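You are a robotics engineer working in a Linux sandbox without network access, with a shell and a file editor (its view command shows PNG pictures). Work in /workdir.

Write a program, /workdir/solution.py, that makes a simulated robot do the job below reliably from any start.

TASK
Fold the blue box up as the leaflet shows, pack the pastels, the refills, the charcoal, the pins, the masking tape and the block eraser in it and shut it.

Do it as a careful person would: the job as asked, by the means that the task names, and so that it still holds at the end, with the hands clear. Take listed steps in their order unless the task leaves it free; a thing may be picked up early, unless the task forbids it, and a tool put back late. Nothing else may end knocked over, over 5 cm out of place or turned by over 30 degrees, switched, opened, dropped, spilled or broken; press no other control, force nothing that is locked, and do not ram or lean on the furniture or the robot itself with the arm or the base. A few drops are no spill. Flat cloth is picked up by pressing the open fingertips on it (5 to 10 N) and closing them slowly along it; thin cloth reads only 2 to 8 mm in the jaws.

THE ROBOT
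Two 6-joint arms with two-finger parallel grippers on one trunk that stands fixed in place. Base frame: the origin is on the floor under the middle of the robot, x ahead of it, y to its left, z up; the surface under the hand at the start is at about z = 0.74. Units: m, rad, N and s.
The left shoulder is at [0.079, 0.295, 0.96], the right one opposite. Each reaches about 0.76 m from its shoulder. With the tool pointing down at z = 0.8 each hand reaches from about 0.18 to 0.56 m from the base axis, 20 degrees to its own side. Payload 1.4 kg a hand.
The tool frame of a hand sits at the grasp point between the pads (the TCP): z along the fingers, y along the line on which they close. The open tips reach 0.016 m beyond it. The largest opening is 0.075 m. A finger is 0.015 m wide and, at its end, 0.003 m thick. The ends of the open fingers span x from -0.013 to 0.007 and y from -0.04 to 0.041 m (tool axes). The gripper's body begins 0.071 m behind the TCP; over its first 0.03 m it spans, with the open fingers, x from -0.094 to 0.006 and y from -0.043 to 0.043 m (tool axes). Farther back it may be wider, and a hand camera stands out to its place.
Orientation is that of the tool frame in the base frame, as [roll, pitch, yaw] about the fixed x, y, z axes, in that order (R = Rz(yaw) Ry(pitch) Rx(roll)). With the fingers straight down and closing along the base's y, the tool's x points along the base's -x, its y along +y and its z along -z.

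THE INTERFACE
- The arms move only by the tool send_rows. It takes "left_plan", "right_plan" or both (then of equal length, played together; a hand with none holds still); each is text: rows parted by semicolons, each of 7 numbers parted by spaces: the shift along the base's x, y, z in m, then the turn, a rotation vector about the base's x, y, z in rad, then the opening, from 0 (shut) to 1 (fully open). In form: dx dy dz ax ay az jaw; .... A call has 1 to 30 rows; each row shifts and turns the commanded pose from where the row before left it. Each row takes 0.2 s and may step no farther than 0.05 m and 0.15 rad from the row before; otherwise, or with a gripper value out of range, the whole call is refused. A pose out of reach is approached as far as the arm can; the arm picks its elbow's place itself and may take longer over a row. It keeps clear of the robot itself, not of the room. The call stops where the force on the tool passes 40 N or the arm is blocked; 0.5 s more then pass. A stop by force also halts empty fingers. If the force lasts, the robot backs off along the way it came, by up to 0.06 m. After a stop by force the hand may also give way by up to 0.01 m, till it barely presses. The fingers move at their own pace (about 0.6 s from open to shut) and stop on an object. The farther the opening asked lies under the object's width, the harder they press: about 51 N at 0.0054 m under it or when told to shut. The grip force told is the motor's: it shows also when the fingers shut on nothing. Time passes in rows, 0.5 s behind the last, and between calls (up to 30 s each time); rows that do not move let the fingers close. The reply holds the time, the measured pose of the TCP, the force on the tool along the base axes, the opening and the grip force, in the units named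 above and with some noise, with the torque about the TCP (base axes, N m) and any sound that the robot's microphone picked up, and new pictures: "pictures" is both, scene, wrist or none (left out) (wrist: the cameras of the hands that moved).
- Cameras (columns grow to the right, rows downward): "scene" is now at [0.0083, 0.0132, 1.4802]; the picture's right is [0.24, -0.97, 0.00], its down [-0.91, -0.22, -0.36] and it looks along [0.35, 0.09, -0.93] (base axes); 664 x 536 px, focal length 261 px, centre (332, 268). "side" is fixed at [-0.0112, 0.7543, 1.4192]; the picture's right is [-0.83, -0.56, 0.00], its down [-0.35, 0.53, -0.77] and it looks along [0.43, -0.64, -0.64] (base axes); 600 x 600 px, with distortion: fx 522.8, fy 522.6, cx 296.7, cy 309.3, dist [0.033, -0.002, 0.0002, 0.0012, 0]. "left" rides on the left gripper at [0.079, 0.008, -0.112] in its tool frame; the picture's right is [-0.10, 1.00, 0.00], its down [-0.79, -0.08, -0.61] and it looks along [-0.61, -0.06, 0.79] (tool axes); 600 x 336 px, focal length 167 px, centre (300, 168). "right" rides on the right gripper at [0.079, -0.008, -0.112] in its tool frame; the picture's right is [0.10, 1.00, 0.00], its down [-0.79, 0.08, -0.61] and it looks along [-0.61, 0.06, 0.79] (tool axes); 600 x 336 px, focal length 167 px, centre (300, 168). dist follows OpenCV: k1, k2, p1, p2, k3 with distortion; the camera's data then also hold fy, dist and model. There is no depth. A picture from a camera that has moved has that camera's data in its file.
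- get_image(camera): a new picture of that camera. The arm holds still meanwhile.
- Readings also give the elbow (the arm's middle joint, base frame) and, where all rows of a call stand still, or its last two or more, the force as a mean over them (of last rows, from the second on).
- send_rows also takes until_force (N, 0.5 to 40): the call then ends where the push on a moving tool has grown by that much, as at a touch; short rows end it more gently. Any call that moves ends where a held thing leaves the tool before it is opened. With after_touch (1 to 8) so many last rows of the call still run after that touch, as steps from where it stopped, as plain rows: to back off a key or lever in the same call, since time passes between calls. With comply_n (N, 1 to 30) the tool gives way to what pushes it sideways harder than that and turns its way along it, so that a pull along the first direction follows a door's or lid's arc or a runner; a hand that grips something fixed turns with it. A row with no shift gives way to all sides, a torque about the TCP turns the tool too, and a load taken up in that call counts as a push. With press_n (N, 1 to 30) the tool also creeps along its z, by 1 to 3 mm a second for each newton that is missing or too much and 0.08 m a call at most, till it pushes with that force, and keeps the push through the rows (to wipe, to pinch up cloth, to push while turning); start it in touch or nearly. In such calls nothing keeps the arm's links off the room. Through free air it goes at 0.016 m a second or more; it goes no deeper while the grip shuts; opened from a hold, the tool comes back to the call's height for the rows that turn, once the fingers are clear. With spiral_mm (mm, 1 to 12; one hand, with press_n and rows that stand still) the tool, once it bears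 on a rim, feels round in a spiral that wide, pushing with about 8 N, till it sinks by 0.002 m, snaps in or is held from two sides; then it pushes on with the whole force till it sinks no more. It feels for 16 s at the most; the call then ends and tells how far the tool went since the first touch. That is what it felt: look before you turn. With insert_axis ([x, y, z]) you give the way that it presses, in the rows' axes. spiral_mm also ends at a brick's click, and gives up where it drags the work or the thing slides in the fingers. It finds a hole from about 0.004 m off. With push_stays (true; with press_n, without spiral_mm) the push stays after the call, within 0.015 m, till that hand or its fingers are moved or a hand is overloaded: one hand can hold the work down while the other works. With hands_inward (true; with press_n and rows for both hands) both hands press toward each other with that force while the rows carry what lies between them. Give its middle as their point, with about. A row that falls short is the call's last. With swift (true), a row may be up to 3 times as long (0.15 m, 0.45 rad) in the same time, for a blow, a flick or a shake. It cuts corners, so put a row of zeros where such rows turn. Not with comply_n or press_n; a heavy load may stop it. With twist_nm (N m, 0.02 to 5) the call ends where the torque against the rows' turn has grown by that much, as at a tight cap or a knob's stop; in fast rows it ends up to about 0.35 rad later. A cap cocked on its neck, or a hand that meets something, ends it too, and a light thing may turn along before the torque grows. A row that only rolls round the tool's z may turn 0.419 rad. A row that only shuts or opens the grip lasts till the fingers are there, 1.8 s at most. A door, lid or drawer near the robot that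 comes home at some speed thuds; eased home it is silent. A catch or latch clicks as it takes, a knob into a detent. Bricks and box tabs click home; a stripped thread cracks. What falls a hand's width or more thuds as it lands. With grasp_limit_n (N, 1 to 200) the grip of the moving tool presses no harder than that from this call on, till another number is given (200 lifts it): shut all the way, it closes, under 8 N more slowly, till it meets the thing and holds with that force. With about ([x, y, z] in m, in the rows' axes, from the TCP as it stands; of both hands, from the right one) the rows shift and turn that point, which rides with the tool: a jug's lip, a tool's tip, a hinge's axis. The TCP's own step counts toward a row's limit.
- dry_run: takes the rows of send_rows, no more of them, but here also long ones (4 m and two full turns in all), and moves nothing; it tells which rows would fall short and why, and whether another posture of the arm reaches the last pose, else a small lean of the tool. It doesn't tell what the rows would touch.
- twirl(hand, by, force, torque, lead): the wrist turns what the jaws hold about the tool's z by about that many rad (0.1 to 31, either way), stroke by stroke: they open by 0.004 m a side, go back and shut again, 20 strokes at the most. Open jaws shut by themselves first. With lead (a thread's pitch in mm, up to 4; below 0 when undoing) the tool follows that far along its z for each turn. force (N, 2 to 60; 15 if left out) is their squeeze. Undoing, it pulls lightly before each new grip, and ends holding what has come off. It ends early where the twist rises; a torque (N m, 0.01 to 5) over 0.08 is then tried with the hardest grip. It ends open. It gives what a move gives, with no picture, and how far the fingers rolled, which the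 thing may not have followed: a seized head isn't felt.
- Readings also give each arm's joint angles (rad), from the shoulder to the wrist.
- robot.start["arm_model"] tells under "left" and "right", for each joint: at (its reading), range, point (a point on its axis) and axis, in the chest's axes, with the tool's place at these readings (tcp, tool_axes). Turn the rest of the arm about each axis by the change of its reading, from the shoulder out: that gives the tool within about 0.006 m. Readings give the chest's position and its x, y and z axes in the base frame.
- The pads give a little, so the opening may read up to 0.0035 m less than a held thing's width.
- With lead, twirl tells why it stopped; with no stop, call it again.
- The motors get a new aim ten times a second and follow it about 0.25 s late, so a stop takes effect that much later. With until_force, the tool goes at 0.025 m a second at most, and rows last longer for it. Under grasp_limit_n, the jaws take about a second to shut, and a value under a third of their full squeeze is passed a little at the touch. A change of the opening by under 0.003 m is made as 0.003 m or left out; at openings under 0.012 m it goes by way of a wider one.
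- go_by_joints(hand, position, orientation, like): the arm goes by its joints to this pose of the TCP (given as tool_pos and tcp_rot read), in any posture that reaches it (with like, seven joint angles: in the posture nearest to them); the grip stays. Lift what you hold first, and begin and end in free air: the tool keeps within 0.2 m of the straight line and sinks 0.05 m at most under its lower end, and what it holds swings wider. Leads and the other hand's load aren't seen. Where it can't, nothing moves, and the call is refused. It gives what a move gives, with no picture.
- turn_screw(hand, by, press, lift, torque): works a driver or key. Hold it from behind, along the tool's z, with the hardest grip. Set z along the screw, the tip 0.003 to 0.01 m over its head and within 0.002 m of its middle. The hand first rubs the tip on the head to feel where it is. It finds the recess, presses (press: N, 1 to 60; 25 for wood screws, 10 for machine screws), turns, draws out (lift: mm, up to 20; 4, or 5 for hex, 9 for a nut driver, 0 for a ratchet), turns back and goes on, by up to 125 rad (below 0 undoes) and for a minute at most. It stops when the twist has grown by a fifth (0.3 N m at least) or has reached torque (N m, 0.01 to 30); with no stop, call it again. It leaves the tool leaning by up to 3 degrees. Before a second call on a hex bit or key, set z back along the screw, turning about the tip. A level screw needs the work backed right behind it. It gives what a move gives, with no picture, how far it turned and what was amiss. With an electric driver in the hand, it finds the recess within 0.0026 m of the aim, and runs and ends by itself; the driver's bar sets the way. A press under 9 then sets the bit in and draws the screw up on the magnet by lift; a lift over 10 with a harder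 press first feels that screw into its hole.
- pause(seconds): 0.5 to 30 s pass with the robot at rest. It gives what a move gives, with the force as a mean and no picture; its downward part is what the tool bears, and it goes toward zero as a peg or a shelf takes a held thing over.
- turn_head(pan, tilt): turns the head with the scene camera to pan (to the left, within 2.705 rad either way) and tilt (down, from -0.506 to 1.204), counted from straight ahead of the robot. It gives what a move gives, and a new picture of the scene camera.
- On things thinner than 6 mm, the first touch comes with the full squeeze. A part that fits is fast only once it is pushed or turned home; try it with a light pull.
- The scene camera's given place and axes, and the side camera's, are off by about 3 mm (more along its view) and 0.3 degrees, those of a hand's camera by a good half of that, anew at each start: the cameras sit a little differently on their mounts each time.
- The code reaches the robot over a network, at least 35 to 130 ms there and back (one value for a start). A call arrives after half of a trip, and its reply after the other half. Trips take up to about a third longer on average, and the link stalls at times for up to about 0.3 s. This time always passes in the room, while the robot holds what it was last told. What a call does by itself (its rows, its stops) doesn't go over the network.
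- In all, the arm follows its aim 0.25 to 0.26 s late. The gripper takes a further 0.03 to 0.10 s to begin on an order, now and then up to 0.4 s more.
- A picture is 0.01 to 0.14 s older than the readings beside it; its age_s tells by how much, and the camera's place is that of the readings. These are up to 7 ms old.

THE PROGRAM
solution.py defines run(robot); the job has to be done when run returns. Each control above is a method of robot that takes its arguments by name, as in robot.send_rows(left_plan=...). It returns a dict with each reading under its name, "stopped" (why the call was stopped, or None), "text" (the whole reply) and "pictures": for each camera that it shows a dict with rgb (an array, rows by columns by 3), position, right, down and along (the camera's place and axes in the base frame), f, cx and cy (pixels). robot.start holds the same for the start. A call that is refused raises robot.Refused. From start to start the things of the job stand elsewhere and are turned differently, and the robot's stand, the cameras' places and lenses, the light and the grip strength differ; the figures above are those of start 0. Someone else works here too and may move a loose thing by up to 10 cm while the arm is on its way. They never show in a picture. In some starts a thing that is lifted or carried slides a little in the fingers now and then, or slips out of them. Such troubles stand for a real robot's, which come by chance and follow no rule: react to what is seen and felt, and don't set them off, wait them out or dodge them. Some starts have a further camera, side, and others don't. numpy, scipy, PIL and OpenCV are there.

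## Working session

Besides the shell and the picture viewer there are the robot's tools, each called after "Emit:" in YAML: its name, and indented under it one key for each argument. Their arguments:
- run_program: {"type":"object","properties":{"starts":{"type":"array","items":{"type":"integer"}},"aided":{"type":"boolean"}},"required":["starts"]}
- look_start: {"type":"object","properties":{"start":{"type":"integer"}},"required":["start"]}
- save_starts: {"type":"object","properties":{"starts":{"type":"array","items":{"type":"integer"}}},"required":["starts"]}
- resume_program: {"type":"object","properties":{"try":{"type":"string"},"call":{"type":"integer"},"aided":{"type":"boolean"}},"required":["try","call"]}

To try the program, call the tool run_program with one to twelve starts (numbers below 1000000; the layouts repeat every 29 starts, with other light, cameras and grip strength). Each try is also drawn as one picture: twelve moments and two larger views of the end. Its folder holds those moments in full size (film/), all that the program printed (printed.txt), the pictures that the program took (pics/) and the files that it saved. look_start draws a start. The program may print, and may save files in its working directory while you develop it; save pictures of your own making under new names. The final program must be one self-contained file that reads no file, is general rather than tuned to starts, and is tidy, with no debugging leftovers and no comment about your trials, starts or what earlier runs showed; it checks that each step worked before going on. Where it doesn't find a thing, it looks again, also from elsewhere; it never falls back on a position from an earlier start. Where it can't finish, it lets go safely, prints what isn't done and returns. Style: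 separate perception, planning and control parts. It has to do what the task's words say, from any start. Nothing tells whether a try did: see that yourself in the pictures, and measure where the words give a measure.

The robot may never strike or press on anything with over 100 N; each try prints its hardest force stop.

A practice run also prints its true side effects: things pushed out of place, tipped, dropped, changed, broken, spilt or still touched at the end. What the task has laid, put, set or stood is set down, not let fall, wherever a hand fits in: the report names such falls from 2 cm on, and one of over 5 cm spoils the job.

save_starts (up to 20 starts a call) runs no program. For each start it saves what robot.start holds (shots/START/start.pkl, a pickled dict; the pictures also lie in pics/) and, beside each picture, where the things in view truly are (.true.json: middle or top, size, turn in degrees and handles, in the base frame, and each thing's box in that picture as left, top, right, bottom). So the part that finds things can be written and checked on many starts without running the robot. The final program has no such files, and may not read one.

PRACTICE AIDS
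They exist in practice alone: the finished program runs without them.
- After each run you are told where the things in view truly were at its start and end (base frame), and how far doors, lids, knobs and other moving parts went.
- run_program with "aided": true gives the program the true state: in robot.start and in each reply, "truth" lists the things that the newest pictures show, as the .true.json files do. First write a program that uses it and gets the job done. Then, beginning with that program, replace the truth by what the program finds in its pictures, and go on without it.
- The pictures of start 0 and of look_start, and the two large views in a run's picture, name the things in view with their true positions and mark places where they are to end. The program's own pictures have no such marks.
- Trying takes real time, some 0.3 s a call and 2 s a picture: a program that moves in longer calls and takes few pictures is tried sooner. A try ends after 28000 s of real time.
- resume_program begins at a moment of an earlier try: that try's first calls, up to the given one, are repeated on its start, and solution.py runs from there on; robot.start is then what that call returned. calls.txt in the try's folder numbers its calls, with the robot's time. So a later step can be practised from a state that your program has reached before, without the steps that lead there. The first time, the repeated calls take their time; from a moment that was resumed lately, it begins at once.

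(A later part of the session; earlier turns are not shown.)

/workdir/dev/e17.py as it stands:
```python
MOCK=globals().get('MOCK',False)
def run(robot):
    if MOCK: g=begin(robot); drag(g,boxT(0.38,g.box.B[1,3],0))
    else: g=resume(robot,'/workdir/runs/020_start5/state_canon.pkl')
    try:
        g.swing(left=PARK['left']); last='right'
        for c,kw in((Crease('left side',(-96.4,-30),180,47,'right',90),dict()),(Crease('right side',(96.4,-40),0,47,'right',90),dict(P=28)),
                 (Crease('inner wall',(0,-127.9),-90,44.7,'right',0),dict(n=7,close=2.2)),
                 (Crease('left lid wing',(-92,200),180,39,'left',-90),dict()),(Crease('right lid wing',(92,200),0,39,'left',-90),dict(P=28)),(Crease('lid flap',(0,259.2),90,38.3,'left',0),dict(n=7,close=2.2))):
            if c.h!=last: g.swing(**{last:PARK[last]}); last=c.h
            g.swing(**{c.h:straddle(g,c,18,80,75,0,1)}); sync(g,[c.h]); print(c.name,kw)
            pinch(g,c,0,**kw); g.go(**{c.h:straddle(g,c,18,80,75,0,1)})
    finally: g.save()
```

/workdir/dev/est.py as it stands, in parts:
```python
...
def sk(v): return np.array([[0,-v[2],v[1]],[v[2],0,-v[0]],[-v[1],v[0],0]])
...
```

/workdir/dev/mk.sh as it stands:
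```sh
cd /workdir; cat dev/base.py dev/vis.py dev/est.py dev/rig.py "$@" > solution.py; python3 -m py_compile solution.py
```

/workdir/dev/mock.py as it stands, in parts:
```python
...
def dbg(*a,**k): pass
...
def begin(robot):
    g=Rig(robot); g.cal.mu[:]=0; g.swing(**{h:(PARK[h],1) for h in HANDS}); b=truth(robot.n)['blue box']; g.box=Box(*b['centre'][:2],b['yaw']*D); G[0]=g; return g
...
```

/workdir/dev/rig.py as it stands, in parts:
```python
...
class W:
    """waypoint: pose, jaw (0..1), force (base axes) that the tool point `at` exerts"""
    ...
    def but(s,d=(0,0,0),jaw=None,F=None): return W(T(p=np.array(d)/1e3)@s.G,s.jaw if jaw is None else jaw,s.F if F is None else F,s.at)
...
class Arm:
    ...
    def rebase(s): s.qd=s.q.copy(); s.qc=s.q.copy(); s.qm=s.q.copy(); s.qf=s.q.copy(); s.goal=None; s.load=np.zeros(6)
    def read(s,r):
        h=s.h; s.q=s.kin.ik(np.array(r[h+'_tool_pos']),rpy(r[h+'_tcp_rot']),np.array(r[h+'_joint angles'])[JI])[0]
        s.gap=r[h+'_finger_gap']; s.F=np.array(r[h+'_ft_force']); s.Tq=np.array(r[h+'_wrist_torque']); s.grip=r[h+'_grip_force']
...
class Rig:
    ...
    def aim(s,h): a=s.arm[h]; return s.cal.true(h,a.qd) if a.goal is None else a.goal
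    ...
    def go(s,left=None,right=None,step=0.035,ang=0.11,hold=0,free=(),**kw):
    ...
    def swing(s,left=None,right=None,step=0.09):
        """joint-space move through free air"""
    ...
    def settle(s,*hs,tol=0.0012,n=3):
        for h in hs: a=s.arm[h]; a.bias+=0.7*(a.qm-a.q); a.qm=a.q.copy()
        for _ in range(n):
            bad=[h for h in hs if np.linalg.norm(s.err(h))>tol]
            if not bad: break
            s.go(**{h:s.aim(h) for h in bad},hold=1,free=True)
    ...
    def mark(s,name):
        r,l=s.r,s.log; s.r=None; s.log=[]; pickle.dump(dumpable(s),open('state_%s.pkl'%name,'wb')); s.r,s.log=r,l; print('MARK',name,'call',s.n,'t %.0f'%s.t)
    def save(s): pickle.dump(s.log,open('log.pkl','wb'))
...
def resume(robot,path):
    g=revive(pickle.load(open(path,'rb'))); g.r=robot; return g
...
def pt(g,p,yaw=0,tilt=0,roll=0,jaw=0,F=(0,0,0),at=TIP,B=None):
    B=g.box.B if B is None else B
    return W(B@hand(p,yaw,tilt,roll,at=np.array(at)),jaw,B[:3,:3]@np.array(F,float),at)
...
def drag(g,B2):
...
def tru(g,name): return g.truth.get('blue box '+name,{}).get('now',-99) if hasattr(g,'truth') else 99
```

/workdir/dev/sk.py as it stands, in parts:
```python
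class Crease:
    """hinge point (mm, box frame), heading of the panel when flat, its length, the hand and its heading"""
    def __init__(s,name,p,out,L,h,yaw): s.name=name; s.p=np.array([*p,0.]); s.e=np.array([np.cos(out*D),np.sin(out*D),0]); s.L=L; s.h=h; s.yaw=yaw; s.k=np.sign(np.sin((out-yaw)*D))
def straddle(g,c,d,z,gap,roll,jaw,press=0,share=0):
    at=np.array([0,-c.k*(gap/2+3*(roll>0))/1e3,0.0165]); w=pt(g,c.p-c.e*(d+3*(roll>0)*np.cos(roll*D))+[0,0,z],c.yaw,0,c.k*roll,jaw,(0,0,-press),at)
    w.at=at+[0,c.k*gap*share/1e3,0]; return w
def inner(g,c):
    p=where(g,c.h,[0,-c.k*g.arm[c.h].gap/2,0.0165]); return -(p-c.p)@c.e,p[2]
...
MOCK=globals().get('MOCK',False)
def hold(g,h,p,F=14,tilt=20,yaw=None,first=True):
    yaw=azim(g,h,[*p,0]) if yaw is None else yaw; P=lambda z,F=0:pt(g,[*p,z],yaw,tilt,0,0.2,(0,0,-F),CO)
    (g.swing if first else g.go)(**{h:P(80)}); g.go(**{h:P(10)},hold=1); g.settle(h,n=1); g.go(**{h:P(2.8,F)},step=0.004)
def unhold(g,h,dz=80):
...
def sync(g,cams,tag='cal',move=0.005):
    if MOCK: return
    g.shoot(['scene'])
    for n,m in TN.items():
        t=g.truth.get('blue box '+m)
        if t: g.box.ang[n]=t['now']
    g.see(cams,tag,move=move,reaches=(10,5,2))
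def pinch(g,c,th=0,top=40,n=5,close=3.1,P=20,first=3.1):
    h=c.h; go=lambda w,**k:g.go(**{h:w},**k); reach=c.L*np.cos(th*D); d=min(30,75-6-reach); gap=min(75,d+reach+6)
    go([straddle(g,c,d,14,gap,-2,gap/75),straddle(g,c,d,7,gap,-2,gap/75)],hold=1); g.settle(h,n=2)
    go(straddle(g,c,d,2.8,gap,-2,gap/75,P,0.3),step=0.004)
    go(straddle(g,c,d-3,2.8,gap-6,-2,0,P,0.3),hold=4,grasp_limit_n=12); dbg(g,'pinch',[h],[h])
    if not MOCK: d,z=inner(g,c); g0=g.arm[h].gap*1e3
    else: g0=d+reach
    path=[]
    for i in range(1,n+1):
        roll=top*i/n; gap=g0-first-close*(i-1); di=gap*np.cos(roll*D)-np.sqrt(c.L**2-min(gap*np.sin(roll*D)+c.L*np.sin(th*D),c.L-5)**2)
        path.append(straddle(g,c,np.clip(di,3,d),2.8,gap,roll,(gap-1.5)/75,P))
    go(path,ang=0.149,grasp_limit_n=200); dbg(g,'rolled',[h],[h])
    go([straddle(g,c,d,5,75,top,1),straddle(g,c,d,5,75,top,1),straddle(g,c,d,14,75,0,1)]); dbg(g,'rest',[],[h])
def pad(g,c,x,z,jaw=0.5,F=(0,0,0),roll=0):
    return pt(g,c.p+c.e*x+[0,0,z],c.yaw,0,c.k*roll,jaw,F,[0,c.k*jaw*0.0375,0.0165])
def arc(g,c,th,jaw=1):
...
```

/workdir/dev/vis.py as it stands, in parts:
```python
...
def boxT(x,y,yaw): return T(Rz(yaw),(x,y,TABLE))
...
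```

```bash
cd /workdir; for r in 008 009 010 011 012 013; do echo "== $r"; grep -v '^ *File\|^ *\^\|Traceback' runs/${r}_*/printed.txt | cut -c1-170 | grep -v ' cal \|blank' | head -14; done; for f in 7 8 9; do echo "-- e$f"; cat dev/e$f.py; done
```

```text
== 008
#17 up box 483.9 14.2 3.5  [('ri', 147, 148, 237)]
#20 down |r -152,-2,1.7 -80,-3,3.8 F-7,-6,11 g71.8/0 |box 481,11,741 y3 t0 
#23 pinch |r -142,-4,2.4 -84,-4,4.0 F-7,-3,10 g57.5/4 |box 483,11,741 y3 t0 left_side=1
#26 arc8 |r -140,-4,9.1 -86,-3,4.4 F-6,-3,8 g54.3/0 |box 484,12,741 y3 t0 
#29 arc16 |r -139,-5,15.7 -86,-3,4.9 F-6,-3,8 g54.3/0 |box 484,12,741 y3 t0 
#32 arc25 |r -138,-6,23.2 -86,-3,5.7 F-6,-5,7 g54.3/0 |box 484,12,741 y3 t0 
#35 arc35 |r -134,-7,31.2 -86,-2,6.5 F-7,-5,8 g54.3/0 |box 484,12,741 y3 t0 
   IK short right 0.0221 [ 0.6581  1.4968  0.2884  1.5359  1.0871 -1.0773]
   IK short right 0.0950 [ 0.6507  1.4193  0.4349  1.5359  1.0711 -1.1065]
   STOP 36 stopped in row 3 (right hand): the force on the tool passed its limit at 47 N (the readings are from after the stop); the commanded pose is now the me []
#38 arc45 |r -79,34,39.2 -33,36,22.6 F-16,-4,15 g48.9/0 |box 530,49,741 y2 t0 left_side=1 front_wall=1
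   IK short right 0.0039 [ 0.6464  1.3751  0.4172  1.4328  1.0445 -0.9444]
   IK short right 0.0375 [ 0.6432  1.3739  0.4349  1.4663  1.0373 -0.9786]
   IK short right 0.0494 [ 0.6397  1.3828  0.4349  1.4537  1.0297 -1.0116]
== 009
-- 0 9 None
#17 up box 482.1 14.0 3.4  [('ri', 155, 156, 241)]
#23 down |r -153,-15,-0.8 -78,-15,2.4 F2,3,20 g74.8/0 |box 481,11,741 y3 t0 
#25 lift |r -141,-15,7.8 -90,-15,2.3 F-6,-0,14 g50.8/7 |box 483,11,741 y3 t0 left_side=10
-- 0 9 7
#29 up box 484.5 15.1 3.6  [('ri', 157, 158, 244)]
#32 down |r -153,-14,-0.8 -79,-14,2.2 F1,2,21 g73.7/0 |box 484,11,741 y3 t0 
#34 pinch |r -150,-15,-0.6 -83,-15,1.9 F-6,-2,19 g66.7/5 |box 482,11,741 y3 t0 
#36 lift2 |r -145,-14,2.0 -86,-15,2.0 F-6,0,15 g59.4/8 |box 482,11,741 y3 t0 left_side=2
#38 lift5 |r -144,-14,4.3 -85,-15,1.9 F-7,-1,15 g59.1/8 |box 482,11,741 y3 t0 left_side=5
#40 lift9 |r -144,-14,8.7 -85,-14,2.4 F-7,-1,14 g59.1/7 |box 482,11,741 y3 t0 left_side=10
#42 lift14 |r -143,-14,13.2 -85,-14,2.7 F-6,-1,13 g58.9/5 |box 482,11,741 y3 t0 left_side=15
-- 15 9 7
#46 up box 483.8 14.7 3.3  [('ri', 151, 152, 239)]
== 010
#20 up box 483.3 14.5 3.5  [('le', 172, 175, 223), ('ri', 139, 140, 265)]
#22 down |l 3,46,6.0 F-3,4,13 g0.0/41 |r -150,-23,1.3 -77,-23,20.5 F1,-0,8 g74.8/0 |box 483,9,741 y3 t0 
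#24 push |r -146,-26,1.3 -73,-26,15.6 F-9,-2,7 g75.1/0 |box 483,9,741 y3 t0 
#26 arc10 |r -134,-26,8.7 -61,-26,26.6 F4,5,-3 g75.1/0 |box 486,7,741 y4 t0 left_side=1
#28 arc20 |r -131,-25,14.0 -58,-25,32.8 F-1,-0,-3 g75.1/0 |box 486,7,741 y4 t0 left_side=1
#30 arc35 |r -127,-25,19.1 -55,-24,38.2 F-0,-0,-4 g75.1/0 |box 486,7,741 y4 t0 left_side=1
   STOP 31  ['row 1 (row 1: the arm would meet the other arm; short by 0.003 m and 0.0 rad)']
#32 arc50 |r -127,-25,19.2 -55,-24,38.3 F0,1,-5 g75.1/0 |box 487,7,741 y4 t0 left_side=1
#34 rel50 |r -150,-24,13.7 -77,-24,32.7 F5,5,-2 g75.1/0 |box 487,7,741 y4 t0 left_side=1
#37 fold70 |r -113,-24,33.4 F-5,-5,2 g0.0/42 |box 487,6,741 y4 t0 left_side=1
#39 rel70 |r -157,-24,10.7 F4,5,-2 g0.0/42 |box 487,6,741 y4 t0 left_side=1
#41 fold90 |r -101,-24,35.8 F-5,-4,2 g0.0/42 |box 487,6,741 y4 t0 left_side=1
#43 rel90 |r -159,-25,9.7 F3,4,-3 g0.0/42 |box 487,6,741 y4 t0 left_side=1
#45 wait |r -158,-24,10.4 F2,2,-2 g0.0/42 |box 487,6,741 y4 t0 left_side=1
== 011
#19 drag |l -61,57,28.6 F-1,-0,-4 g0.0/43 |box 439,3,742 y4 t0 
#21 drag box 440.3 5.6 4.0  [('le', 214, 217, 256), ('sc', 253, 255, 349)]
#25 under |l 26,49,7.2 F-4,3,12 g0.0/44 |r -148,-35,-11.3 F-5,1,-7 g0.0/43 |box 444,-2,741 y4 t0 
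MARK under call 25 t 39
#27 fold30 |r -133,-34,15.9 F-1,1,-4 g0.0/43 |box 445,-2,741 y4 t0 
   STOP 28 stopped in row 4 (right hand): the force on the tool passed its limit at 42 N (the reading []
#29 rel30 |r -131,-37,5.6 F-3,-1,9 g0.0/0 |box 446,-2,741 y4 t0 left_front_ear=1
#31 fold45 |r -128,-35,20.7 F-0,1,-4 g0.0/0 |box 446,-2,741 y3 t0 left_front_ear=1
   STOP 32 stopped in row 5 (right hand): the force on the tool passed its limit at 47 N (the reading []
#33 rel45 |r -135,-39,5.2 F-7,-3,14 g0.0/0 |box 447,-2,742 y3 t0 left_front_ear=2
   STOP 34 stopped in row 3 (right hand): the force on the tool passed its limit at 40 N (the reading []
#35 fold60 |r -134,-39,5.7 F-3,-2,8 g0.0/0 |box 448,-2,742 y3 t0 left_front_ear=2
   STOP 36 stopped in row 7 (right hand): the force on the tool passed its limit at 46 N (the reading []
#37 rel60 |r -129,-37,6.0 F-4,-3,8 g0.0/0 |box 451,0,742 y3 t0 left_front_ear=1
== 012
#16 up box 391.8 -67.2 -10.0  [('ri', 139, 141, 253)]
#21 down |r 75,-20,-1.3 150,-20,-5.3 F-8,-5,14 g74.9/0 |box 389,-69,742 y-10 t0 
#23 pinch |r 81,-21,-1.2 147,-20,-4.7 F0,1,11 g65.6/8 |box 393,-70,741 y-10 t0 
#26 lift15 |r 92,-13,7.3 155,-13,20.1 F-1,0,22 g64.3/12 |box 391,-71,741 y-9 t0 right_side=17
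#29 lift30 |r 82,-23,-0.4 139,-22,20.5 F1,4,14 g60.5/6 |box 391,-71,741 y-9 t0 right_side=31
#32 lift45 |r 91,-22,1.8 123,-22,22.3 F-4,-1,4 g37.8/0 |box 393,-71,741 y-9 t0 right_side=9
#35 lift60 |r 95,-19,4.7 105,-19,13.8 F-3,-2,3 g13.1/0 |box 393,-72,741 y-9 t0 right_side=9
#38 lift72 |r 93,-22,7.8 F0,1,4 g0.0/31 |box 393,-72,741 y-9 t0 right_side=9
MARK up call 38 t 34
#41 rel |r 88,-20,0.5 126,-21,64.6 F1,1,7 g74.2/0 |box 393,-72,741 y-9 t0 right_side=9
#43 wait |r 88,-20,0.6 126,-21,64.7 F1,1,8 g74.2/0 |box 393,-72,741 y-9 t0 right_side=9
== 013
#20 down |l -31,210,2.1 -31,187,2.1 F4,1,12 g22.7/0 |r -32,-117,3.2 -32,-140,3.1 F3,1,10 g23.0/0 |box 481,11,742 y3 t0 
#22 drag |l -88,214,3.0 -90,192,3.1 F8,0,13 g22.7/0 |r -115,-108,3.4 -116,-131,3.1 F8,-2,11 g23.0/1 |box 416,11,742 y-1 t0 
#25 drag box 415.1 13.5 -0.9  [('le', 189, 189, 327), ('ri', 221, 223, 312)]
   STOP 28  ["row 1 (row 1: the arm would meet the robot's body; short by 0.014 m and 0.017 rad)"]
#29 under |l 26,49,7.0 F-2,3,14 g0.0/43 |r -173,-32,40.4 F1,2,-0 g0.0/43 |box 419,6,741 y-2 t0 
MARK under call 29 t 36
#31 fold45 |r -122,-30,23.8 F-0,1,-4 g0.0/42 |box 421,5,741 y-2 t0 left_back_ear=1
#33 rel45 |box 421,5,742 y-2 t0 left_side=-2 left_back_ear=1
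#35 fold60 |r -115,-31,30.0 F-0,0,-4 g0.0/43 |box 421,5,741 y-2 t0 left_back_ear=1
#37 rel60 |box 421,5,742 y-2 t0 left_side=-2 left_back_ear=1
#39 fold90 |r -98,-31,33.5 F-3,-3,1 g0.0/43 |box 422,5,741 y-2 t0 left_back_ear=1
#41 rel90 |box 422,5,742 y-2 t0 left_side=-2 left_back_ear=1
#43 wait |box 423,5,742 y-2 t0 left_side=-3 left_back_ear=1
#45 fold120 |r -81,-29,31.3 F-3,-4,2 g0.0/43 |box 423,5,741 y-2 t0 left_back_ear=1
-- e7
def run(robot):
    g=begin(robot)
    try:
        g.swing(left=PARK['left'])
        def P(ui,uo,zo,sink=4,zi=2.8,jaw=None):
            gap=np.hypot(uo-ui,zo-zi); roll=np.arctan2(zo-zi,ui-uo)/D
            return (g.box.B@hand([ui,-20,zi-sink],90,tilt,roll,at=np.array([0.006,-gap/2e3,0.0165])),gap/75 if jaw is None else jaw)
        for tilt,sink,lim in((0,9,None),(0,9,7),(15,9,7),(0,12,12)):
            print('--',tilt,sink,lim)
            g.go(right=P(-78,-152,0,-25),grasp_limit_n=200); g.go(right=P(-78,-152,0,-8),hold=2); g.see(['right'],'up',move=0.01,reaches=(12,4,2),learn=False); g.go(right=P(-78,-152,0,-6),hold=1); g.settle('right')
            g.go(right=P(-78,-152,-0.5,sink),step=0.005,hold=1); dbg(g,'down',['right'],['right'])
            if lim is None:
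                g.go(right=[P(-79,-147,-.5,sink),P(-80,-143,-.5,sink),P(-81,-140,-.5,sink),P(-82,-137,1,sink),P(-83,-135,4,sink),P(-84,-133,7,sink)],ang=0.1); dbg(g,'lift',['right'],['right'])
            else:
                g.go(right=[P(-80,-143,-.5,sink,jaw=0)],hold=2,grasp_limit_n=lim); dbg(g,'pinch',['right'],['right'])
                for z in (2,5,9,14): g.go(right=[P(-80,-143,z,sink,jaw=0)],ang=0.03); dbg(g,'lift%d'%z,['right'],['right'])
            G=g.aim('right'); g.go(right=(T(p=[0,0,0.02])@G,g.arm['right'].gap/0.075+0.1),grasp_limit_n=200)
    finally: g.save()
-- e8
def run(robot):
    g=begin(robot)
    try:
        B=g.box.B; CO=np.array([0.006,0,0.0165])
        H=lambda z:(B@hand([0,55,z],-70,35,at=CO),0)
        F=lambda u,z,roll=-15:(B@hand([u,-25,z],90,0,roll,at=np.array([0,0.0375,0.0165])),1)
        C=lambda u,z,roll=-15:(B@hand([u,-25,z],90,0,roll,at=np.array([0,-0.003,0.0165])),0)
        g.go(left=H(30),right=F(-149,30)); g.go(left=H(10),right=F(-149,8),hold=2); g.settle(*HANDS); g.see(['left','right'],'up',move=1e-4,reaches=(4,2))
        g.go(left=H(-4),right=F(-149,-0.5),step=0.005,hold=1); dbg(g,'down',HANDS,['right'])
        g.go(right=F(-129,0),step=0.005,hold=1); dbg(g,'push',['right'],['right'])
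        for a in(10,20,35,50):
            r=33
            g.go(right=F(-96.4-r*np.cos(a*D),1+r*np.sin(a*D)*1.2),step=0.004); dbg(g,'arc%d'%a,['right'],['right'])
        g.go(right=F(-150,12),step=0.01); dbg(g,'rel50',['right'],['right'])
        g.go(right=[F(-160,40),C(-160,40),C(-155,6)],hold=1)
        arc=lambda a,r=32:C(-96.4-r*np.cos(a*D)-1.4*np.sin(a*D),1.4+r*np.sin(a*D)-1.4*np.cos(a*D))
        for top in(70,90,120,150,170):
            g.go(right=[C(-135,7),C(-125,12)]+[arc(a) for a in range(40,top+1,10)],step=0.01,hold=1); dbg(g,'fold%d'%top,['right'],['right'])
            g.go(right=[arc(a) for a in range(top,39,-20)]+[C(-135,10),C(-155,7)],step=0.02); dbg(g,'rel%d'%top,['right'],['right'])
            if top in(90,170): g.took(robot.pause(seconds=25)); dbg(g,'wait',['right'],['right'])
    finally: g.save()
-- e9
def run(robot):
    g=begin(robot)
    try:
        B=g.box.B; CO=np.array([0.006,0,0.0165])
        H=lambda z,u=20:(B@hand([u,60,z],-60,38,at=CO),0)
        g.swing(right=PARK['right']); g.go(left=[H(30),H(8)],hold=1); g.go(left=H(-3),step=0.005); g.go(left=H(-3,-65),step=0.012); g.go(left=H(25,-65),hold=1); dbg(g,'drag',['left'],['left'])
        g.box.B=B@T(p=[-0.075,0,0]); g.see(['left','scene'],'drag',move=0.01,reaches=(25,15,8,4,2),learn=False); B=g.box.B
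        C=lambda u,z,roll=-20:(B@hand([u,-35,z],90,20,roll,at=np.array([0,-0.003,0.0165])),0)
        g.go(left=[H(10),H(-3)],step=0.01,hold=1); g.swing(right=C(-165,40)); g.go(right=[C(-165,-12),C(-140,-12),C(-130,-5)],step=0.01); dbg(g,'under',HANDS,['right']); g.mark('under')
        arc=lambda a,r=33:C(-96.4-r*np.cos(a*D)-1.4*np.sin(a*D),1.4+r*np.sin(a*D)-1.4*np.cos(a*D))
        for top in(30,45,60,90,120,150,170):
            g.go(right=[arc(a) for a in range(0,top+1,15)]+[arc(top)],step=0.01,hold=1); dbg(g,'fold%d'%top,['right'],['right'])
            g.go(right=[arc(a) for a in range(top,-1,-15)]+[C(-135,-6)],step=0.02); dbg(g,'rel%d'%top,['right'],['right'])
            if top in(90,170): g.took(robot.pause(seconds=25)); dbg(g,'wait',['right'],['right'])
    finally: g.save()
```

```bash
cd /workdir; python3 - <<'E'
s=open('dev/sk.py').read()
s=s.replace("""    path=[]
    for i in range(1,n+1):
        roll=top*i/n; gap=g0-first""","""    path=[]; g.arm[h].jaw=(g0-first)/75; go(W(g.aim(h),None,g.arm[h].load[:3],[0,c.k*(0.3-0.5)*g0/1e3,0.0165]))
    for i in range(1,n+1):
        roll=top*i/n; gap=g0-first""").replace("(gap-1.5)/75,P))","gap/75,P))").replace("go(path,ang=0.149,grasp_limit_n=200)","go(path,ang=0.2,grasp_limit_n=lim)").replace("first=3.1):","first=3.1,lim=200):")
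s=s.replace("straddle(g,c,d,14,75,0,1)]); dbg(g,'rest',[],[h])\ndef pad","straddle(g,c,d,14,75,0,1)],grasp_limit_n=200); dbg(g,'rest',[],[h])\ndef pad")
open('dev/sk.py','w').write(s)
s=open('dev/e17.py').read()
s=s.replace("90),dict(P=28))","90),dict(n=9,close=1.2))").replace("dict(n=7,close=2.2)","dict(n=7,close=2.2,lim=15)")
open('dev/e17.py','w').write(s)
E
grep -n "dict(" dev/e17.py | cut -c1-250; python3 dev/mock.py dev/sk.py,dev/e17.py 5 && bash dev/mk.sh dev/sk.py dev/e17.py
```

```text
7:        for c,kw in((Crease('left side',(-96.4,-30),180,47,'right',90),dict()),(Crease('right side',(96.4,-40),0,47,'right',90),dict(n=9,close=1.2)),
8:                 (Crease('inner wall',(0,-127.9),-90,44.7,'right',0),dict(n=7,close=2.2,lim=15)),
9:                 (Crease('left lid wing',(-92,200),180,39,'left',-90),dict()),(Crease('right lid wing',(92,200),0,39,'left',-90),dict(n=9,close=1.2)),(Crease('lid flap',(0,259.2),90,38.3,'left',0),dict(n=7,close=2.2,lim=15))):
5 y-107 t105  
```

Emit:
resume_program:
  try: "020_start5"
  call: 40
  aided: true

```text
start 5: the program ran to its end; ended at 150 s after 88 calls; force stops 0; side effects: none; picture: runs/024_start5/film.png
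truly, at the start (base frame, m): blue box middle [0.441, -0.107, 0.741], turned 6.0 degrees; pastels middle [0.598, 0.316, 0.753], turned 93.0 degrees; blue box inside top [0.441, -0.105, 0.743], turned 6.0 degrees; refills middle [0.484, -0.518, 0.753], turned 32.0 degrees; charcoal middle [0.513, 0.318, 0.753], turned 83.0 degrees; pins middle [0.444, -0.443, 0.753], turned 22.0 degrees; masking tape middle [0.428, 0.32, 0.754], turned 92.0 degrees; block eraser middle [0.404, -0.368, 0.753], turned 31.0 degrees; cork pad middle [0.444, -0.443, 0.742], turned 28.0 degrees; felt pad middle [0.513, 0.318, 0.742], turned 89.0 degrees; square button middle [0.58, -0.585, 0.748], turned -90.0 degrees; rocker button middle [0.58, -0.53, 0.748], turned -90.0 degrees; blue box lid flap middle [0.413, 0.17, 0.741], turned to 0.0 degrees (shut 90.0, open 0.0); handset back shell middle [0.553, -0.74, 0.75], turned -90.0 degrees; big round button middle [0.63, -0.585, 0.748], turned -90.0 degrees; square button middle [0.63, -0.53, 0.748], turned -90.0 degrees
truly, at the end (base frame, m): blue box middle [0.387, -0.102, 0.742], turned 0.0 degrees; pastels middle [0.598, 0.316, 0.753], turned 93.0 degrees; blue box inside top [0.387, -0.1, 0.743], turned 0.0 degrees; refills middle [0.484, -0.518, 0.753], turned 32.0 degrees; charcoal middle [0.513, 0.318, 0.753], turned 83.0 degrees; pins middle [0.444, -0.443, 0.753], turned 22.0 degrees; masking tape middle [0.428, 0.32, 0.754], turned 92.0 degrees; block eraser middle [0.404, -0.368, 0.753], turned 31.0 degrees; blue box lid flap middle [0.387, 0.174, 0.75], turned to 26.8 degrees (shut 90.0, open 0.0); blue box lid middle [0.387, 0.088, 0.741], turned to 0.2 degrees (shut 90.0, open 0.0); blue box right lid wing middle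 [0.497, 0.091, 0.742], turned to 0.6 degrees (shut 90.0, open 0.0); blue box left lid wing middle [0.278, 0.092, 0.743], turned to 5.4 degrees (shut 90.0, open 0.0); blue box back wall middle [0.387, -0.004, 0.742], turned to -0.2 degrees (shut 90.0, open 0.0); felt pad middle [0.513, 0.318, 0.742], turned 89.0 degrees; blue box right back ear middle [0.507, -0.005, 0.743], turned to 0.1 degrees (shut 90.0, open 0.0); blue box left back ear middle [0.267, -0.004, 0.742], turned to 0.9 degrees (shut 90.0, open 0.0)
truly, parts that move: blue box lid flap turns from 90 (shut) to 0 (open) degrees: 0 at the start, 0 to 26.8 on the way, 26.8 at the end; blue box front wall turns from 90 (shut) to 0 (open) degrees: 0 at the start, -0.2 to 0.6 on the way, -0 at the end; blue box lid turns from 90 (shut) to 0 (open) degrees: 0 at the start, 0 to 0.8 on the way, 0.2 at the end; blue box wall top turns from 90 (shut) to 0 (open) degrees: 0.2 at the start, 0.2 to 36.3 on the way, 11.9 at the end; blue box left lid wing turns from 90 (shut) to 0 (open) degrees: 0.1 at the start, 0.1 to 5.4 on the way, 5.4 at the end; blue box left front ear turns from 90 (shut) to 0 (open) degrees: 0.1 at the start, 0.1 to 0.3 on the way, 0.3 at the end; blue box inner wall turns from 90 (shut) to 0 (open) degrees: 0 at the start, -0.3 to 14.3 on the way, -0.3 at the end; blue box left side turns from 90 (shut) to 0 (open) degrees: 0.1 at the start, 0 to 0.2 on the way, 0.2 at the end
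left side {}
#50 pinch |r -145,-26,-1.5 -82,-26,0.3 F-1,2,19 g63.3/15 |box 386,-107,741 y0 t0 
#53 rolled |r -123,-26,30.5 -86,-25,1.3 F4,2,21 g47.0/0 |box 389,-106,741 y0 t0 
#55 rest |box 390,-106,742 y1 t0 
right side {'n': 9, 'close': 1.2}
#63 pinch |r 73,-38,-0.8 144,-38,-3.6 F5,2,22 g71.1/7 |box 391,-106,741 y1 t0 
#66 rolled |r 74,-37,-0.0 121,-37,36.7 F-2,-1,18 g59.4/0 |box 388,-106,741 y0 t0 right_side=2
#68 rest |box 386,-106,742 y0 t0 right_side=2
inner wall {'n': 7, 'close': 2.2, 'lim': 15}
#78 pinch |r 2,-109,0.2 2,-175,-2.1 F-2,-0,23 g66.4/12 |box 386,-109,742 y0 t0 right_side=2
#81 rolled |r 0,-113,1.1 1,-158,35.4 F4,0,20 g56.0/4 |box 386,-105,741 y0 t0 inner_wall=2 wall_top=21 right_side=2
#83 rest |box 386,-102,742 y0 t0 wall_top=12 right_side=2
left lid wing {}
#93 pinch |l -71,198,-0.5 -134,199,-2.4 F-0,0,17 g63.0/13 |box 385,-102,742 y0 t0 
#96 rolled |l -75,197,1.0 -111,198,29.9 F1,-1,18 g46.5/0 |box 387,-104,742 y0 t0 left_lid_wing=5 lid=1 back_wall=-1
#98 rest |box 387,-104,742 y0 t0 left_lid_wing=5 back_wall=-1
right lid wing {'n': 9, 'close': 1.2}
#108 pinch |l 132,197,-4.5 66,197,-1.5 F-5,1,21 g66.1/10 |box 388,-103,742 y0 t0 back_wall=-1 right_side=2 left_lid_wing=5
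#111 rolled |l 109,196,33.5 66,197,-0.7 F-1,0,19 g54.9/0 |box 387,-104,742 y0 t0 left_lid_wing=5 right_side=2 left_back_ear=1
#113 rest |box 387,-104,742 y0 t0 right_side=2 left_lid_wing=5
lid flap {'n': 7, 'close': 2.2, 'lim': 15}
#122 pinch |l 2,299,-2.5 2,235,-0.5 F3,-1,20 g63.3/12 |box 387,-102,742 y0 t0 left_lid_wing=5 left_back_ear=1
#125 rolled |l 0,275,29.4 2,236,-0.1 F2,-3,23 g48.7/0 |box 387,-102,742 y0 t0 lid_flap=27 left_lid_wing=5 left_back_ear=1
#127 rest |box 387,-102,742 y0 t0 lid_flap=27 left_lid_wing=5 left_back_ear=1
```

```bash
cd /workdir; python3 - <<'E'
s=open('dev/sk.py').read()
a=s.index('def pinch('); b=s.index('def pad(')
s=s[:a]+'''def pinch(g,c,th=0,top=44,n=9,P=20,lim=12,d=7,share=0.45):
    h=c.h; go=lambda w,**k:g.go(**{h:w},**k); reach=c.L*np.cos(th*D); gap=min(75,d+reach+6); r0=-3.2
    go([straddle(g,c,d,14,gap,r0,gap/75),straddle(g,c,d,7,gap,r0,gap/75)],hold=1); g.settle(h,n=2)
    go(straddle(g,c,d,2.8,gap,r0,gap/75,P,share),step=0.004)
    w=straddle(g,c,d-1,2.8,gap-7,r0,0,P,share); g.arm[h].jaw=0; go(w,hold=4,grasp_limit_n=lim); dbg(g,'pinch',[h],[h])
    g0=g.arm[h].gap*1e3 if not MOCK else d+reach
    if not MOCK: d,z=inner(g,c)
    go([straddle(g,c,d,2.8,g0,top*i/n,0,P-3) for i in range(n+1)],ang=0.14); dbg(g,'rolled',[h],[h])
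    g.arm[h].jaw=1; go([straddle(g,c,d,6,g0+20,top,1),straddle(g,c,d,6,g0+20,top,1),straddle(g,c,15,14,75,0,1)],grasp_limit_n=200); dbg(g,'rest',[],[h])
'''+s[b:]
open('dev/sk.py','w').write(s)
s=open('dev/e17.py').read()
s=s.replace("dict(n=9,close=1.2)","dict(lim=8)").replace("dict(n=7,close=2.2,lim=15)","dict(lim=16)")
open('dev/e17.py','w').write(s)
E
python3 dev/mock.py dev/sk.py,dev/e17.py 5 && bash dev/mk.sh dev/sk.py dev/e17.py
```

```text
5 y-107 t104  
```

Emit:
resume_program:
  try: "020_start5"
  call: 40
  aided: true

```text
start 5: the program ran to its end; ended at 150 s after 83 calls; force stops 0; side effects: none; picture: runs/025_start5/film.png
truly, at the start (base frame, m): blue box middle [0.441, -0.107, 0.741], turned 6.0 degrees; pastels middle [0.598, 0.316, 0.753], turned 93.0 degrees; blue box inside top [0.441, -0.105, 0.743], turned 6.0 degrees; refills middle [0.484, -0.518, 0.753], turned 32.0 degrees; charcoal middle [0.513, 0.318, 0.753], turned 83.0 degrees; pins middle [0.444, -0.443, 0.753], turned 22.0 degrees; masking tape middle [0.428, 0.32, 0.754], turned 92.0 degrees; block eraser middle [0.404, -0.368, 0.753], turned 31.0 degrees; cork pad middle [0.444, -0.443, 0.742], turned 28.0 degrees; felt pad middle [0.513, 0.318, 0.742], turned 89.0 degrees; square button middle [0.58, -0.585, 0.748], turned -90.0 degrees; rocker button middle [0.58, -0.53, 0.748], turned -90.0 degrees; blue box lid flap middle [0.413, 0.17, 0.741], turned to 0.0 degrees (shut 90.0, open 0.0); handset back shell middle [0.553, -0.74, 0.75], turned -90.0 degrees; big round button middle [0.63, -0.585, 0.748], turned -90.0 degrees; square button middle [0.63, -0.53, 0.748], turned -90.0 degrees
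truly, at the end (base frame, m): blue box middle [0.377, -0.105, 0.742], turned 1.0 degrees; pastels middle [0.598, 0.316, 0.753], turned 93.0 degrees; blue box inside top [0.377, -0.103, 0.743], turned 1.0 degrees; refills middle [0.484, -0.518, 0.753], turned 32.0 degrees; charcoal middle [0.513, 0.318, 0.753], turned 83.0 degrees; pins middle [0.444, -0.443, 0.753], turned 22.0 degrees; masking tape middle [0.428, 0.32, 0.754], turned 92.0 degrees; block eraser middle [0.404, -0.368, 0.753], turned 31.0 degrees; blue box lid flap middle [0.375, 0.173, 0.745], turned to 9.1 degrees (shut 90.0, open 0.0); blue box lid middle [0.376, 0.085, 0.741], turned to -0.0 degrees (shut 90.0, open 0.0); blue box right lid wing middle [0.485, 0.089, 0.745], turned to 12.1 degrees (shut 90.0, open 0.0); blue box left lid wing middle [0.266, 0.087, 0.742], turned to 0.4 degrees (shut 90.0, open 0.0); blue box back wall middle [0.376, -0.007, 0.741], turned to 0.1 degrees (shut 90.0, open 0.0); felt pad middle [0.513, 0.318, 0.742], turned 89.0 degrees; blue box left back ear middle [0.257, -0.009, 0.747], turned to 0.0 degrees (shut 90.0, open 0.0); blue box right back ear middle [0.496, -0.007, 0.743], turned to 0.0 degrees (shut 90.0, open 0.0)
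truly, parts that move: blue box lid flap turns from 90 (shut) to 0 (open) degrees: 0 at the start, 0 to 9.1 on the way, 9.1 at the end; blue box front wall turns from 90 (shut) to 0 (open) degrees: 0 at the start, -0.2 to 0.2 on the way, -0.2 at the end; blue box lid turns from 90 (shut) to 0 (open) degrees: 0 at the start, 0 to 0.1 on the way, -0 at the end; blue box wall top turns from 90 (shut) to 0 (open) degrees: 0.2 at the start, -0.8 to 10.1 on the way, -0.8 at the end; blue box left lid wing turns from 90 (shut) to 0 (open) degrees: 0.1 at the start, 0.1 to 0.4 on the way, 0.4 at the end; blue box left front ear turns from 90 (shut) to 0 (open) degrees: 0.1 at the start, 0.1 to 0.1 on the way, 0.1 at the end; blue box inner wall turns from 90 (shut) to 0 (open) degrees: 0 at the start, 0 to 37.7 on the way, 13.6 at the end; blue box left side turns from 90 (shut) to 0 (open) degrees: 0.1 at the start, 0.1 to 14.4 on the way, 14.4 at the end
left side {}
#49 pinch |r -144,-28,-2.7 -93,-29,0.1 F-2,5,21 g51.8/8 |box 387,-107,741 y0 t0 
#51 rolled |r -117,-28,24.4 -93,-27,2.7 F-2,-0,12 g32.2/0 |box 388,-106,741 y0 t0 left_side=14
#53 rest |box 388,-106,741 y0 t0 left_side=14
right side {'lim': 8}
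#63 pinch |r 92,-37,0.1 144,-37,-2.8 F-5,-4,15 g52.6/8 |box 389,-107,741 y1 t0 
#65 rolled |r 91,-36,1.9 108,-36,15.8 F-1,-2,9 g21.3/0 |box 386,-106,741 y1 t0 right_side=5 left_side=14
#67 rest |box 383,-104,742 y0 t0 right_side=5
inner wall {'lim': 16}
#77 pinch |r 1,-124,0.4 1,-172,-1.7 F3,-2,20 g47.6/16 |box 383,-105,742 y0 t0 left_side=14 right_side=5
#79 rolled |r 1,-124,3.5 1,-155,32.6 F-0,-4,11 g42.6/4 |box 382,-103,741 y0 t0 inner_wall=38 wall_top=9 left_side=14 right_side=5
#81 rest |box 382,-102,742 y0 t0 inner_wall=14 wall_top=-1 right_side=5 left_side=14
left lid wing {}
#91 pinch |l -87,198,0.1 -138,198,-2.4 F-6,2,14 g50.7/10 |box 382,-102,742 y0 t0 left_side=14
#93 rolled |l -92,196,3.7 F-6,3,5 g0.0/0 |box 380,-102,742 y0 t0 left_side=14
#95 rest |box 381,-103,742 y0 t0 left_side=14
right lid wing {'lim': 8}
#105 pinch |l 131,200,-2.6 86,200,-0.5 F-4,4,16 g45.4/12 |box 382,-102,742 y0 t0 right_lid_wing=1 right_side=5
#107 rolled |l 100,198,16.8 83,198,1.0 F3,1,11 g23.5/0 |box 379,-104,742 y0 t0 right_lid_wing=12 right_side=5
#109 rest |box 377,-106,742 y1 t0 right_lid_wing=12 right_side=5
lid flap {'lim': 16}
#118 pinch |l 0,297,-2.2 0,256,-0.3 F-0,2,21 g41.2/16 |box 377,-104,742 y1 t0 right_lid_wing=12
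#120 rolled |l -1,270,14.2 -0,256,2.1 F-4,4,11 g18.2/0 |box 377,-105,742 y1 t0 lid_flap=9 right_lid_wing=12
#122 rest |box 377,-105,742 y1 t0 lid_flap=9 right_lid_wing=12
```

```bash
cd /workdir; tail -3 runs/025_start5/calls.txt | cut -c1-150; cat >> dev/sk.py <<'E'
def reenter(robot,path,n):
    g=resume(robot,path); g.n=n
    for a in g.arm.values(): a.read(robot.start); a.rebase(); a.jaw=min(1,a.gap/0.075)
    return g
def sweep(g,c,th0,N=5,stages=(50,120,150,170,178),jaw=0.6):
    h=c.h; go=lambda w,**k:g.go(**{h:w},**k); x0=c.L*np.cos(th0*D); z0=c.L*np.sin(th0*D); ov=min(13,z0+0.5)
    def A(th):
        a=th*D; F=-c.e*np.interp(th,[0,35,60,120,150],[N,N,3,2,0]); o=np.interp(th,[40,70],[ov,13]); r=c.L-13
        if th<=90: return pad(g,c,c.L*np.cos(a)+1.4*np.sin(a),1.4+c.L*np.sin(a)-o,jaw,F)
        return pad(g,c,r*np.cos(a)+1.4*np.sin(a),1.4+r*np.sin(a)-1.4*np.cos(a),jaw,F)
    z=1.4+z0-ov; go([pad(g,c,x0+6,z+25,jaw),pad(g,c,x0+6,z+3,jaw)],hold=1); g.settle(h,n=1); go([pad(g,c,x0+5,z,jaw),A(th0)],hold=1); dbg(g,'touch',[h],[h]); t=th0
    for b in stages:
        go([A(x) for x in np.linspace(t,b,int(np.ceil((b-t)/(6 if b<=50 else 12)))+1)[1:]]); dbg(g,'arc%d'%b,[h],[h]); t=b
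        if not MOCK and tru(g,c.name)<b-35: break
    go([A(x) for x in np.arange(t,89,-25)]+[pad(g,c,20,65,jaw)]); dbg(g,'end',[],[h])
E
cat > dev/e18.py <<'E'
MOCK=globals().get('MOCK',False)
def run(robot):
    if MOCK: g=begin(robot); drag(g,boxT(0.38,g.box.B[1,3],0))
    else: g=reenter(robot,'/workdir/runs/020_start5/state_canon.pkl',123); g.box.B=boxT(0.377,-0.103,0.01)
    try:
        g.go(left=pt(g,[0,200,100],-40,20,0,0.2)); g.swing(right=pt(g,[-60,-100,110],20,10,0,0.6)); sync(g,['left','right'])
        hold(g,'left',(0,60),20,35,first=False)
        for c,th,N in((Crease('left side',(-96.4,-45),180,47,'right',90),14,4),(Crease('right side',(96.4,-45),0,47,'right',90),5,6)):
            g.go(right=pad(g,c,c.L+6,70,0.6)); sweep(g,c,th,N)
        g.mark('walls')
    finally: g.save()
E
python3 dev/mock.py dev/sk.py,dev/e18.py 5 && bash dev/mk.sh dev/sk.py dev/e18.py
```

```text
121 149.2 s send_rows
122 149.3 s get_image
123 150.3 s send_rows
5 y-107 t45 run:78 arms -18; <lambda>:59 arms -32 
```

```bash
cd /workdir; sed -i "s/hold(g,'left',(0,60),20,35,first=False)/hold(g,'left',(0,105),22,35,-70,first=False)/; s/,-45),/,-55),/g; s/\[-60,-100,110\]/[-60,-130,110]/" dev/e18.py; python3 dev/mock.py dev/sk.py,dev/e18.py 5 && bash dev/mk.sh dev/sk.py dev/e18.py
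```

```text
5 y-107 t45  
```

Emit:
resume_program:
  try: "025_start5"
  call: 123
  aided: true

```text
start 5: the program ran to its end; ended at 183 s after 29 calls; force stops 0; side effects: postbox back is still touched; picture: runs/026_start5/film.png
truly, at the start (base frame, m): blue box middle [0.441, -0.107, 0.741], turned 6.0 degrees; pastels middle [0.598, 0.316, 0.753], turned 93.0 degrees; blue box inside top [0.441, -0.105, 0.743], turned 6.0 degrees; refills middle [0.484, -0.518, 0.753], turned 32.0 degrees; charcoal middle [0.513, 0.318, 0.753], turned 83.0 degrees; pins middle [0.444, -0.443, 0.753], turned 22.0 degrees; masking tape middle [0.428, 0.32, 0.754], turned 92.0 degrees; block eraser middle [0.404, -0.368, 0.753], turned 31.0 degrees; cork pad middle [0.444, -0.443, 0.742], turned 28.0 degrees; felt pad middle [0.513, 0.318, 0.742], turned 89.0 degrees; square button middle [0.58, -0.585, 0.748], turned -90.0 degrees; rocker button middle [0.58, -0.53, 0.748], turned -90.0 degrees; blue box lid flap middle [0.413, 0.17, 0.741], turned to 0.0 degrees (shut 90.0, open 0.0); handset back shell middle [0.553, -0.74, 0.75], turned -90.0 degrees; big round button middle [0.63, -0.585, 0.748], turned -90.0 degrees; square button middle [0.63, -0.53, 0.748], turned -90.0 degrees
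truly, at the end (base frame, m): blue box middle [0.386, -0.108, 0.741], turned 3.0 degrees; pastels middle [0.598, 0.316, 0.753], turned 93.0 degrees; blue box inside top [0.386, -0.107, 0.743], turned 3.0 degrees; refills middle [0.484, -0.518, 0.753], turned 32.0 degrees; charcoal middle [0.513, 0.318, 0.753], turned 83.0 degrees; pins middle [0.444, -0.443, 0.753], turned 22.0 degrees; masking tape middle [0.428, 0.32, 0.754], turned 92.0 degrees; block eraser middle [0.404, -0.368, 0.753], turned 31.0 degrees; blue box back wall middle [0.381, -0.011, 0.741], turned to -0.1 degrees (shut 90.0, open 0.0); blue box lid middle [0.376, 0.082, 0.742], turned to 0.6 degrees (shut 90.0, open 0.0); blue box right front ear middle [0.511, -0.202, 0.743], turned to 0.0 degrees (shut 90.0, open 0.0); blue box right side middle [0.506, -0.102, 0.743], turned to 4.0 degrees (shut 90.0, open 0.0); blue box left back ear middle [0.266, -0.017, 0.756], turned to 1.4 degrees (shut 90.0, open 0.0); blue box front wall middle [0.391, -0.206, 0.742], turned to 0.2 degrees (shut 90.0, open 0.0); blue box right back ear middle [0.5, -0.005, 0.744], turned to 1.1 degrees (shut 90.0, open 0.0); blue box left lid wing middle [0.266, 0.079, 0.742], turned to 0.3 degrees (shut 90.0, open 0.0)
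truly, parts that move: blue box lid flap turns from 90 (shut) to 0 (open) degrees: 0 at the start, 0 to 9.1 on the way, 9.1 at the end; blue box front wall turns from 90 (shut) to 0 (open) degrees: 0 at the start, -0.2 to 0.2 on the way, 0.2 at the end; blue box lid turns from 90 (shut) to 0 (open) degrees: 0 at the start, 0 to 0.6 on the way, 0.6 at the end; blue box wall top turns from 90 (shut) to 0 (open) degrees: 0.2 at the start, -0.8 to 10.1 on the way, -0.8 at the end; blue box left lid wing turns from 90 (shut) to 0 (open) degrees: 0.1 at the start, 0.1 to 0.4 on the way, 0.3 at the end; blue box left front ear turns from 90 (shut) to 0 (open) degrees: 0.1 at the start, 0.1 to 0.1 on the way, 0.1 at the end; blue box inner wall turns from 90 (shut) to 0 (open) degrees: 0 at the start, 0 to 37.7 on the way, 13.6 at the end; blue box left side turns from 90 (shut) to 0 (open) degrees: 0.1 at the start, 0.1 to 78.2 on the way, 38 at the end
#137 touch |r -139,-56,4.1 -93,-56,4.8 F-7,-1,2 g45.4/2 |box 378,-105,741 y1 t0 left_side=13
#139 arc50 |r -128,-58,26.8 -83,-58,27.0 F-5,2,-5 g45.4/2 |box 381,-107,746 y2 t3 back_wall=3 left_side=33 left_back_ear=1 right_back_ear=3
#141 arc120 |r -94,-63,36.3 -49,-63,33.8 F-8,-2,5 g45.4/2 |box 386,-108,741 y3 t0 left_side=78 left_back_ear=1 wall_top=-1 right_back_ear=1
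#143 end |box 386,-108,741 y3 t0 left_side=38 left_back_ear=1 right_back_ear=1 right_lid_wing=12
#148 touch |r 99,-53,3.0 144,-54,3.3 F11,0,4 g44.8/0 |box 386,-108,741 y3 t0 right_side=1 left_back_ear=1 right_back_ear=1
#150 arc50 |r 65,-48,26.9 110,-49,24.0 F8,3,-2 g45.1/0 |box 386,-108,741 y3 t0 right_side=4 left_back_ear=1 wall_top=-1 right_back_ear=1
#152 end |box 386,-108,741 y3 t0 right_side=4 left_back_ear=1 right_back_ear=1
MARK walls call 152 t 183
```

```bash
cd /workdir; python3 - <<'E'
s=open('dev/sk.py').read()
s=s[:s.index('def sweep(')]
s=s.replace("def __init__(s,name,p,out,L,h,yaw): s.name=name;","def __init__(s,name,p,out,L,h,yaw,tilt=0,width=143): s.name=name; s.tilt=tilt; s.width=width;")
s=s.replace("c.yaw,0,c.k*roll,jaw,F,[0,c.k*jaw*0.0375,0.0165])","c.yaw,c.tilt,c.k*roll,jaw,F,[0.006*(c.tilt>0),c.k*jaw*0.0375,0.0165])")
s=s.replace("g.go(**{h:P(2.8,F)},step=0.004)","g.go(**{h:P(2.8,F)},step=0.004); g.held=(h,P(2.8,F))")
s+='''KC=2.0
def moment(width,th,rest): return KC*width*(th-max(rest,0.5*th-5))*D
def both(g,h,ws,**k):
    o,w=g.held; return g.go(**{h:ws,o:[w.but(F=w.F-x.F*[1,1,0]*0.8) for x in ws]},**k)
def sweep(g,c,th0,N=5,stages=(50,120,150,178),jaw=0.6):
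    h=c.h; go=lambda w,**k:g.go(**{h:w},**k); x0=c.L*np.cos(th0*D); z0=c.L*np.sin(th0*D); ov=min(11,z0+0.5); r=c.L-11
    def A(th,f=1):
        a=th*D; M=moment(c.width,th,th0)*f; o=np.interp(th,[40,70],[ov,11])
        if th<=90: return pad(g,c,c.L*np.cos(a)+1.4*np.sin(a),1.4+c.L*np.sin(a)-o,jaw,-c.e*max(N*f,M/c.L/max(np.sin(a),0.6)))
        return pad(g,c,r*np.cos(a)+1.4*np.sin(a),1.4+r*np.sin(a)-1.4*np.cos(a),jaw,M/r*(-c.e*np.sin(a)+[0,0,np.cos(a)]))
    z=1.4+z0-ov; go([pad(g,c,x0+7,z+25,jaw),pad(g,c,x0+7,z+3,jaw)],hold=1); g.settle(h,n=1); both(g,h,[pad(g,c,x0+5,z,jaw),A(th0)],hold=1); dbg(g,'touch',[h],[h]); t=th0
    for b in stages:
        both(g,h,[A(x) for x in np.linspace(t,b,int(np.ceil((b-t)/(6 if b<=50 else 12)))+1)[1:]]); dbg(g,'arc%d'%b,[h],[h]); t=b
        if not MOCK and tru(g,c.name)<b-35: break
    both(g,h,[A(x,max(0,(x-90)/(t-89))) for x in np.arange(t,89,-22)]+[pad(g,c,20,60,jaw)]); dbg(g,'end',[],[h])
'''
open('dev/sk.py','w').write(s)
E
cat > dev/e18.py <<'E'
MOCK=globals().get('MOCK',False)
def run(robot):
    if MOCK: g=begin(robot); drag(g,boxT(0.38,g.box.B[1,3],0))
    else: g=reenter(robot,'/workdir/runs/020_start5/state_canon.pkl',123); g.box.B=boxT(0.377,-0.103,0.01)
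    try:
        g.go(left=pt(g,[0,200,100],-40,20,0,0.2)); g.swing(right=pt(g,[-60,-130,110],20,10,0,0.6)); sync(g,['left','right'])
        hold(g,'left',(0,52),23,38,-70,first=False)
        for c,th in((Crease('left side',(-96.4,-55),180,47,'right',90,25),14),(Crease('right side',(96.4,-55),0,47,'right',90,25),5)):
            g.go(right=pad(g,c,c.L+6,70,0.6)); sync(g,['right'],'look'); sweep(g,c,th)
        g.mark('walls')
    finally: g.save()
E
python3 dev/mock.py dev/sk.py,dev/e18.py 5 && bash dev/mk.sh dev/sk.py dev/e18.py
```

```text
5 y-107 t44  
```

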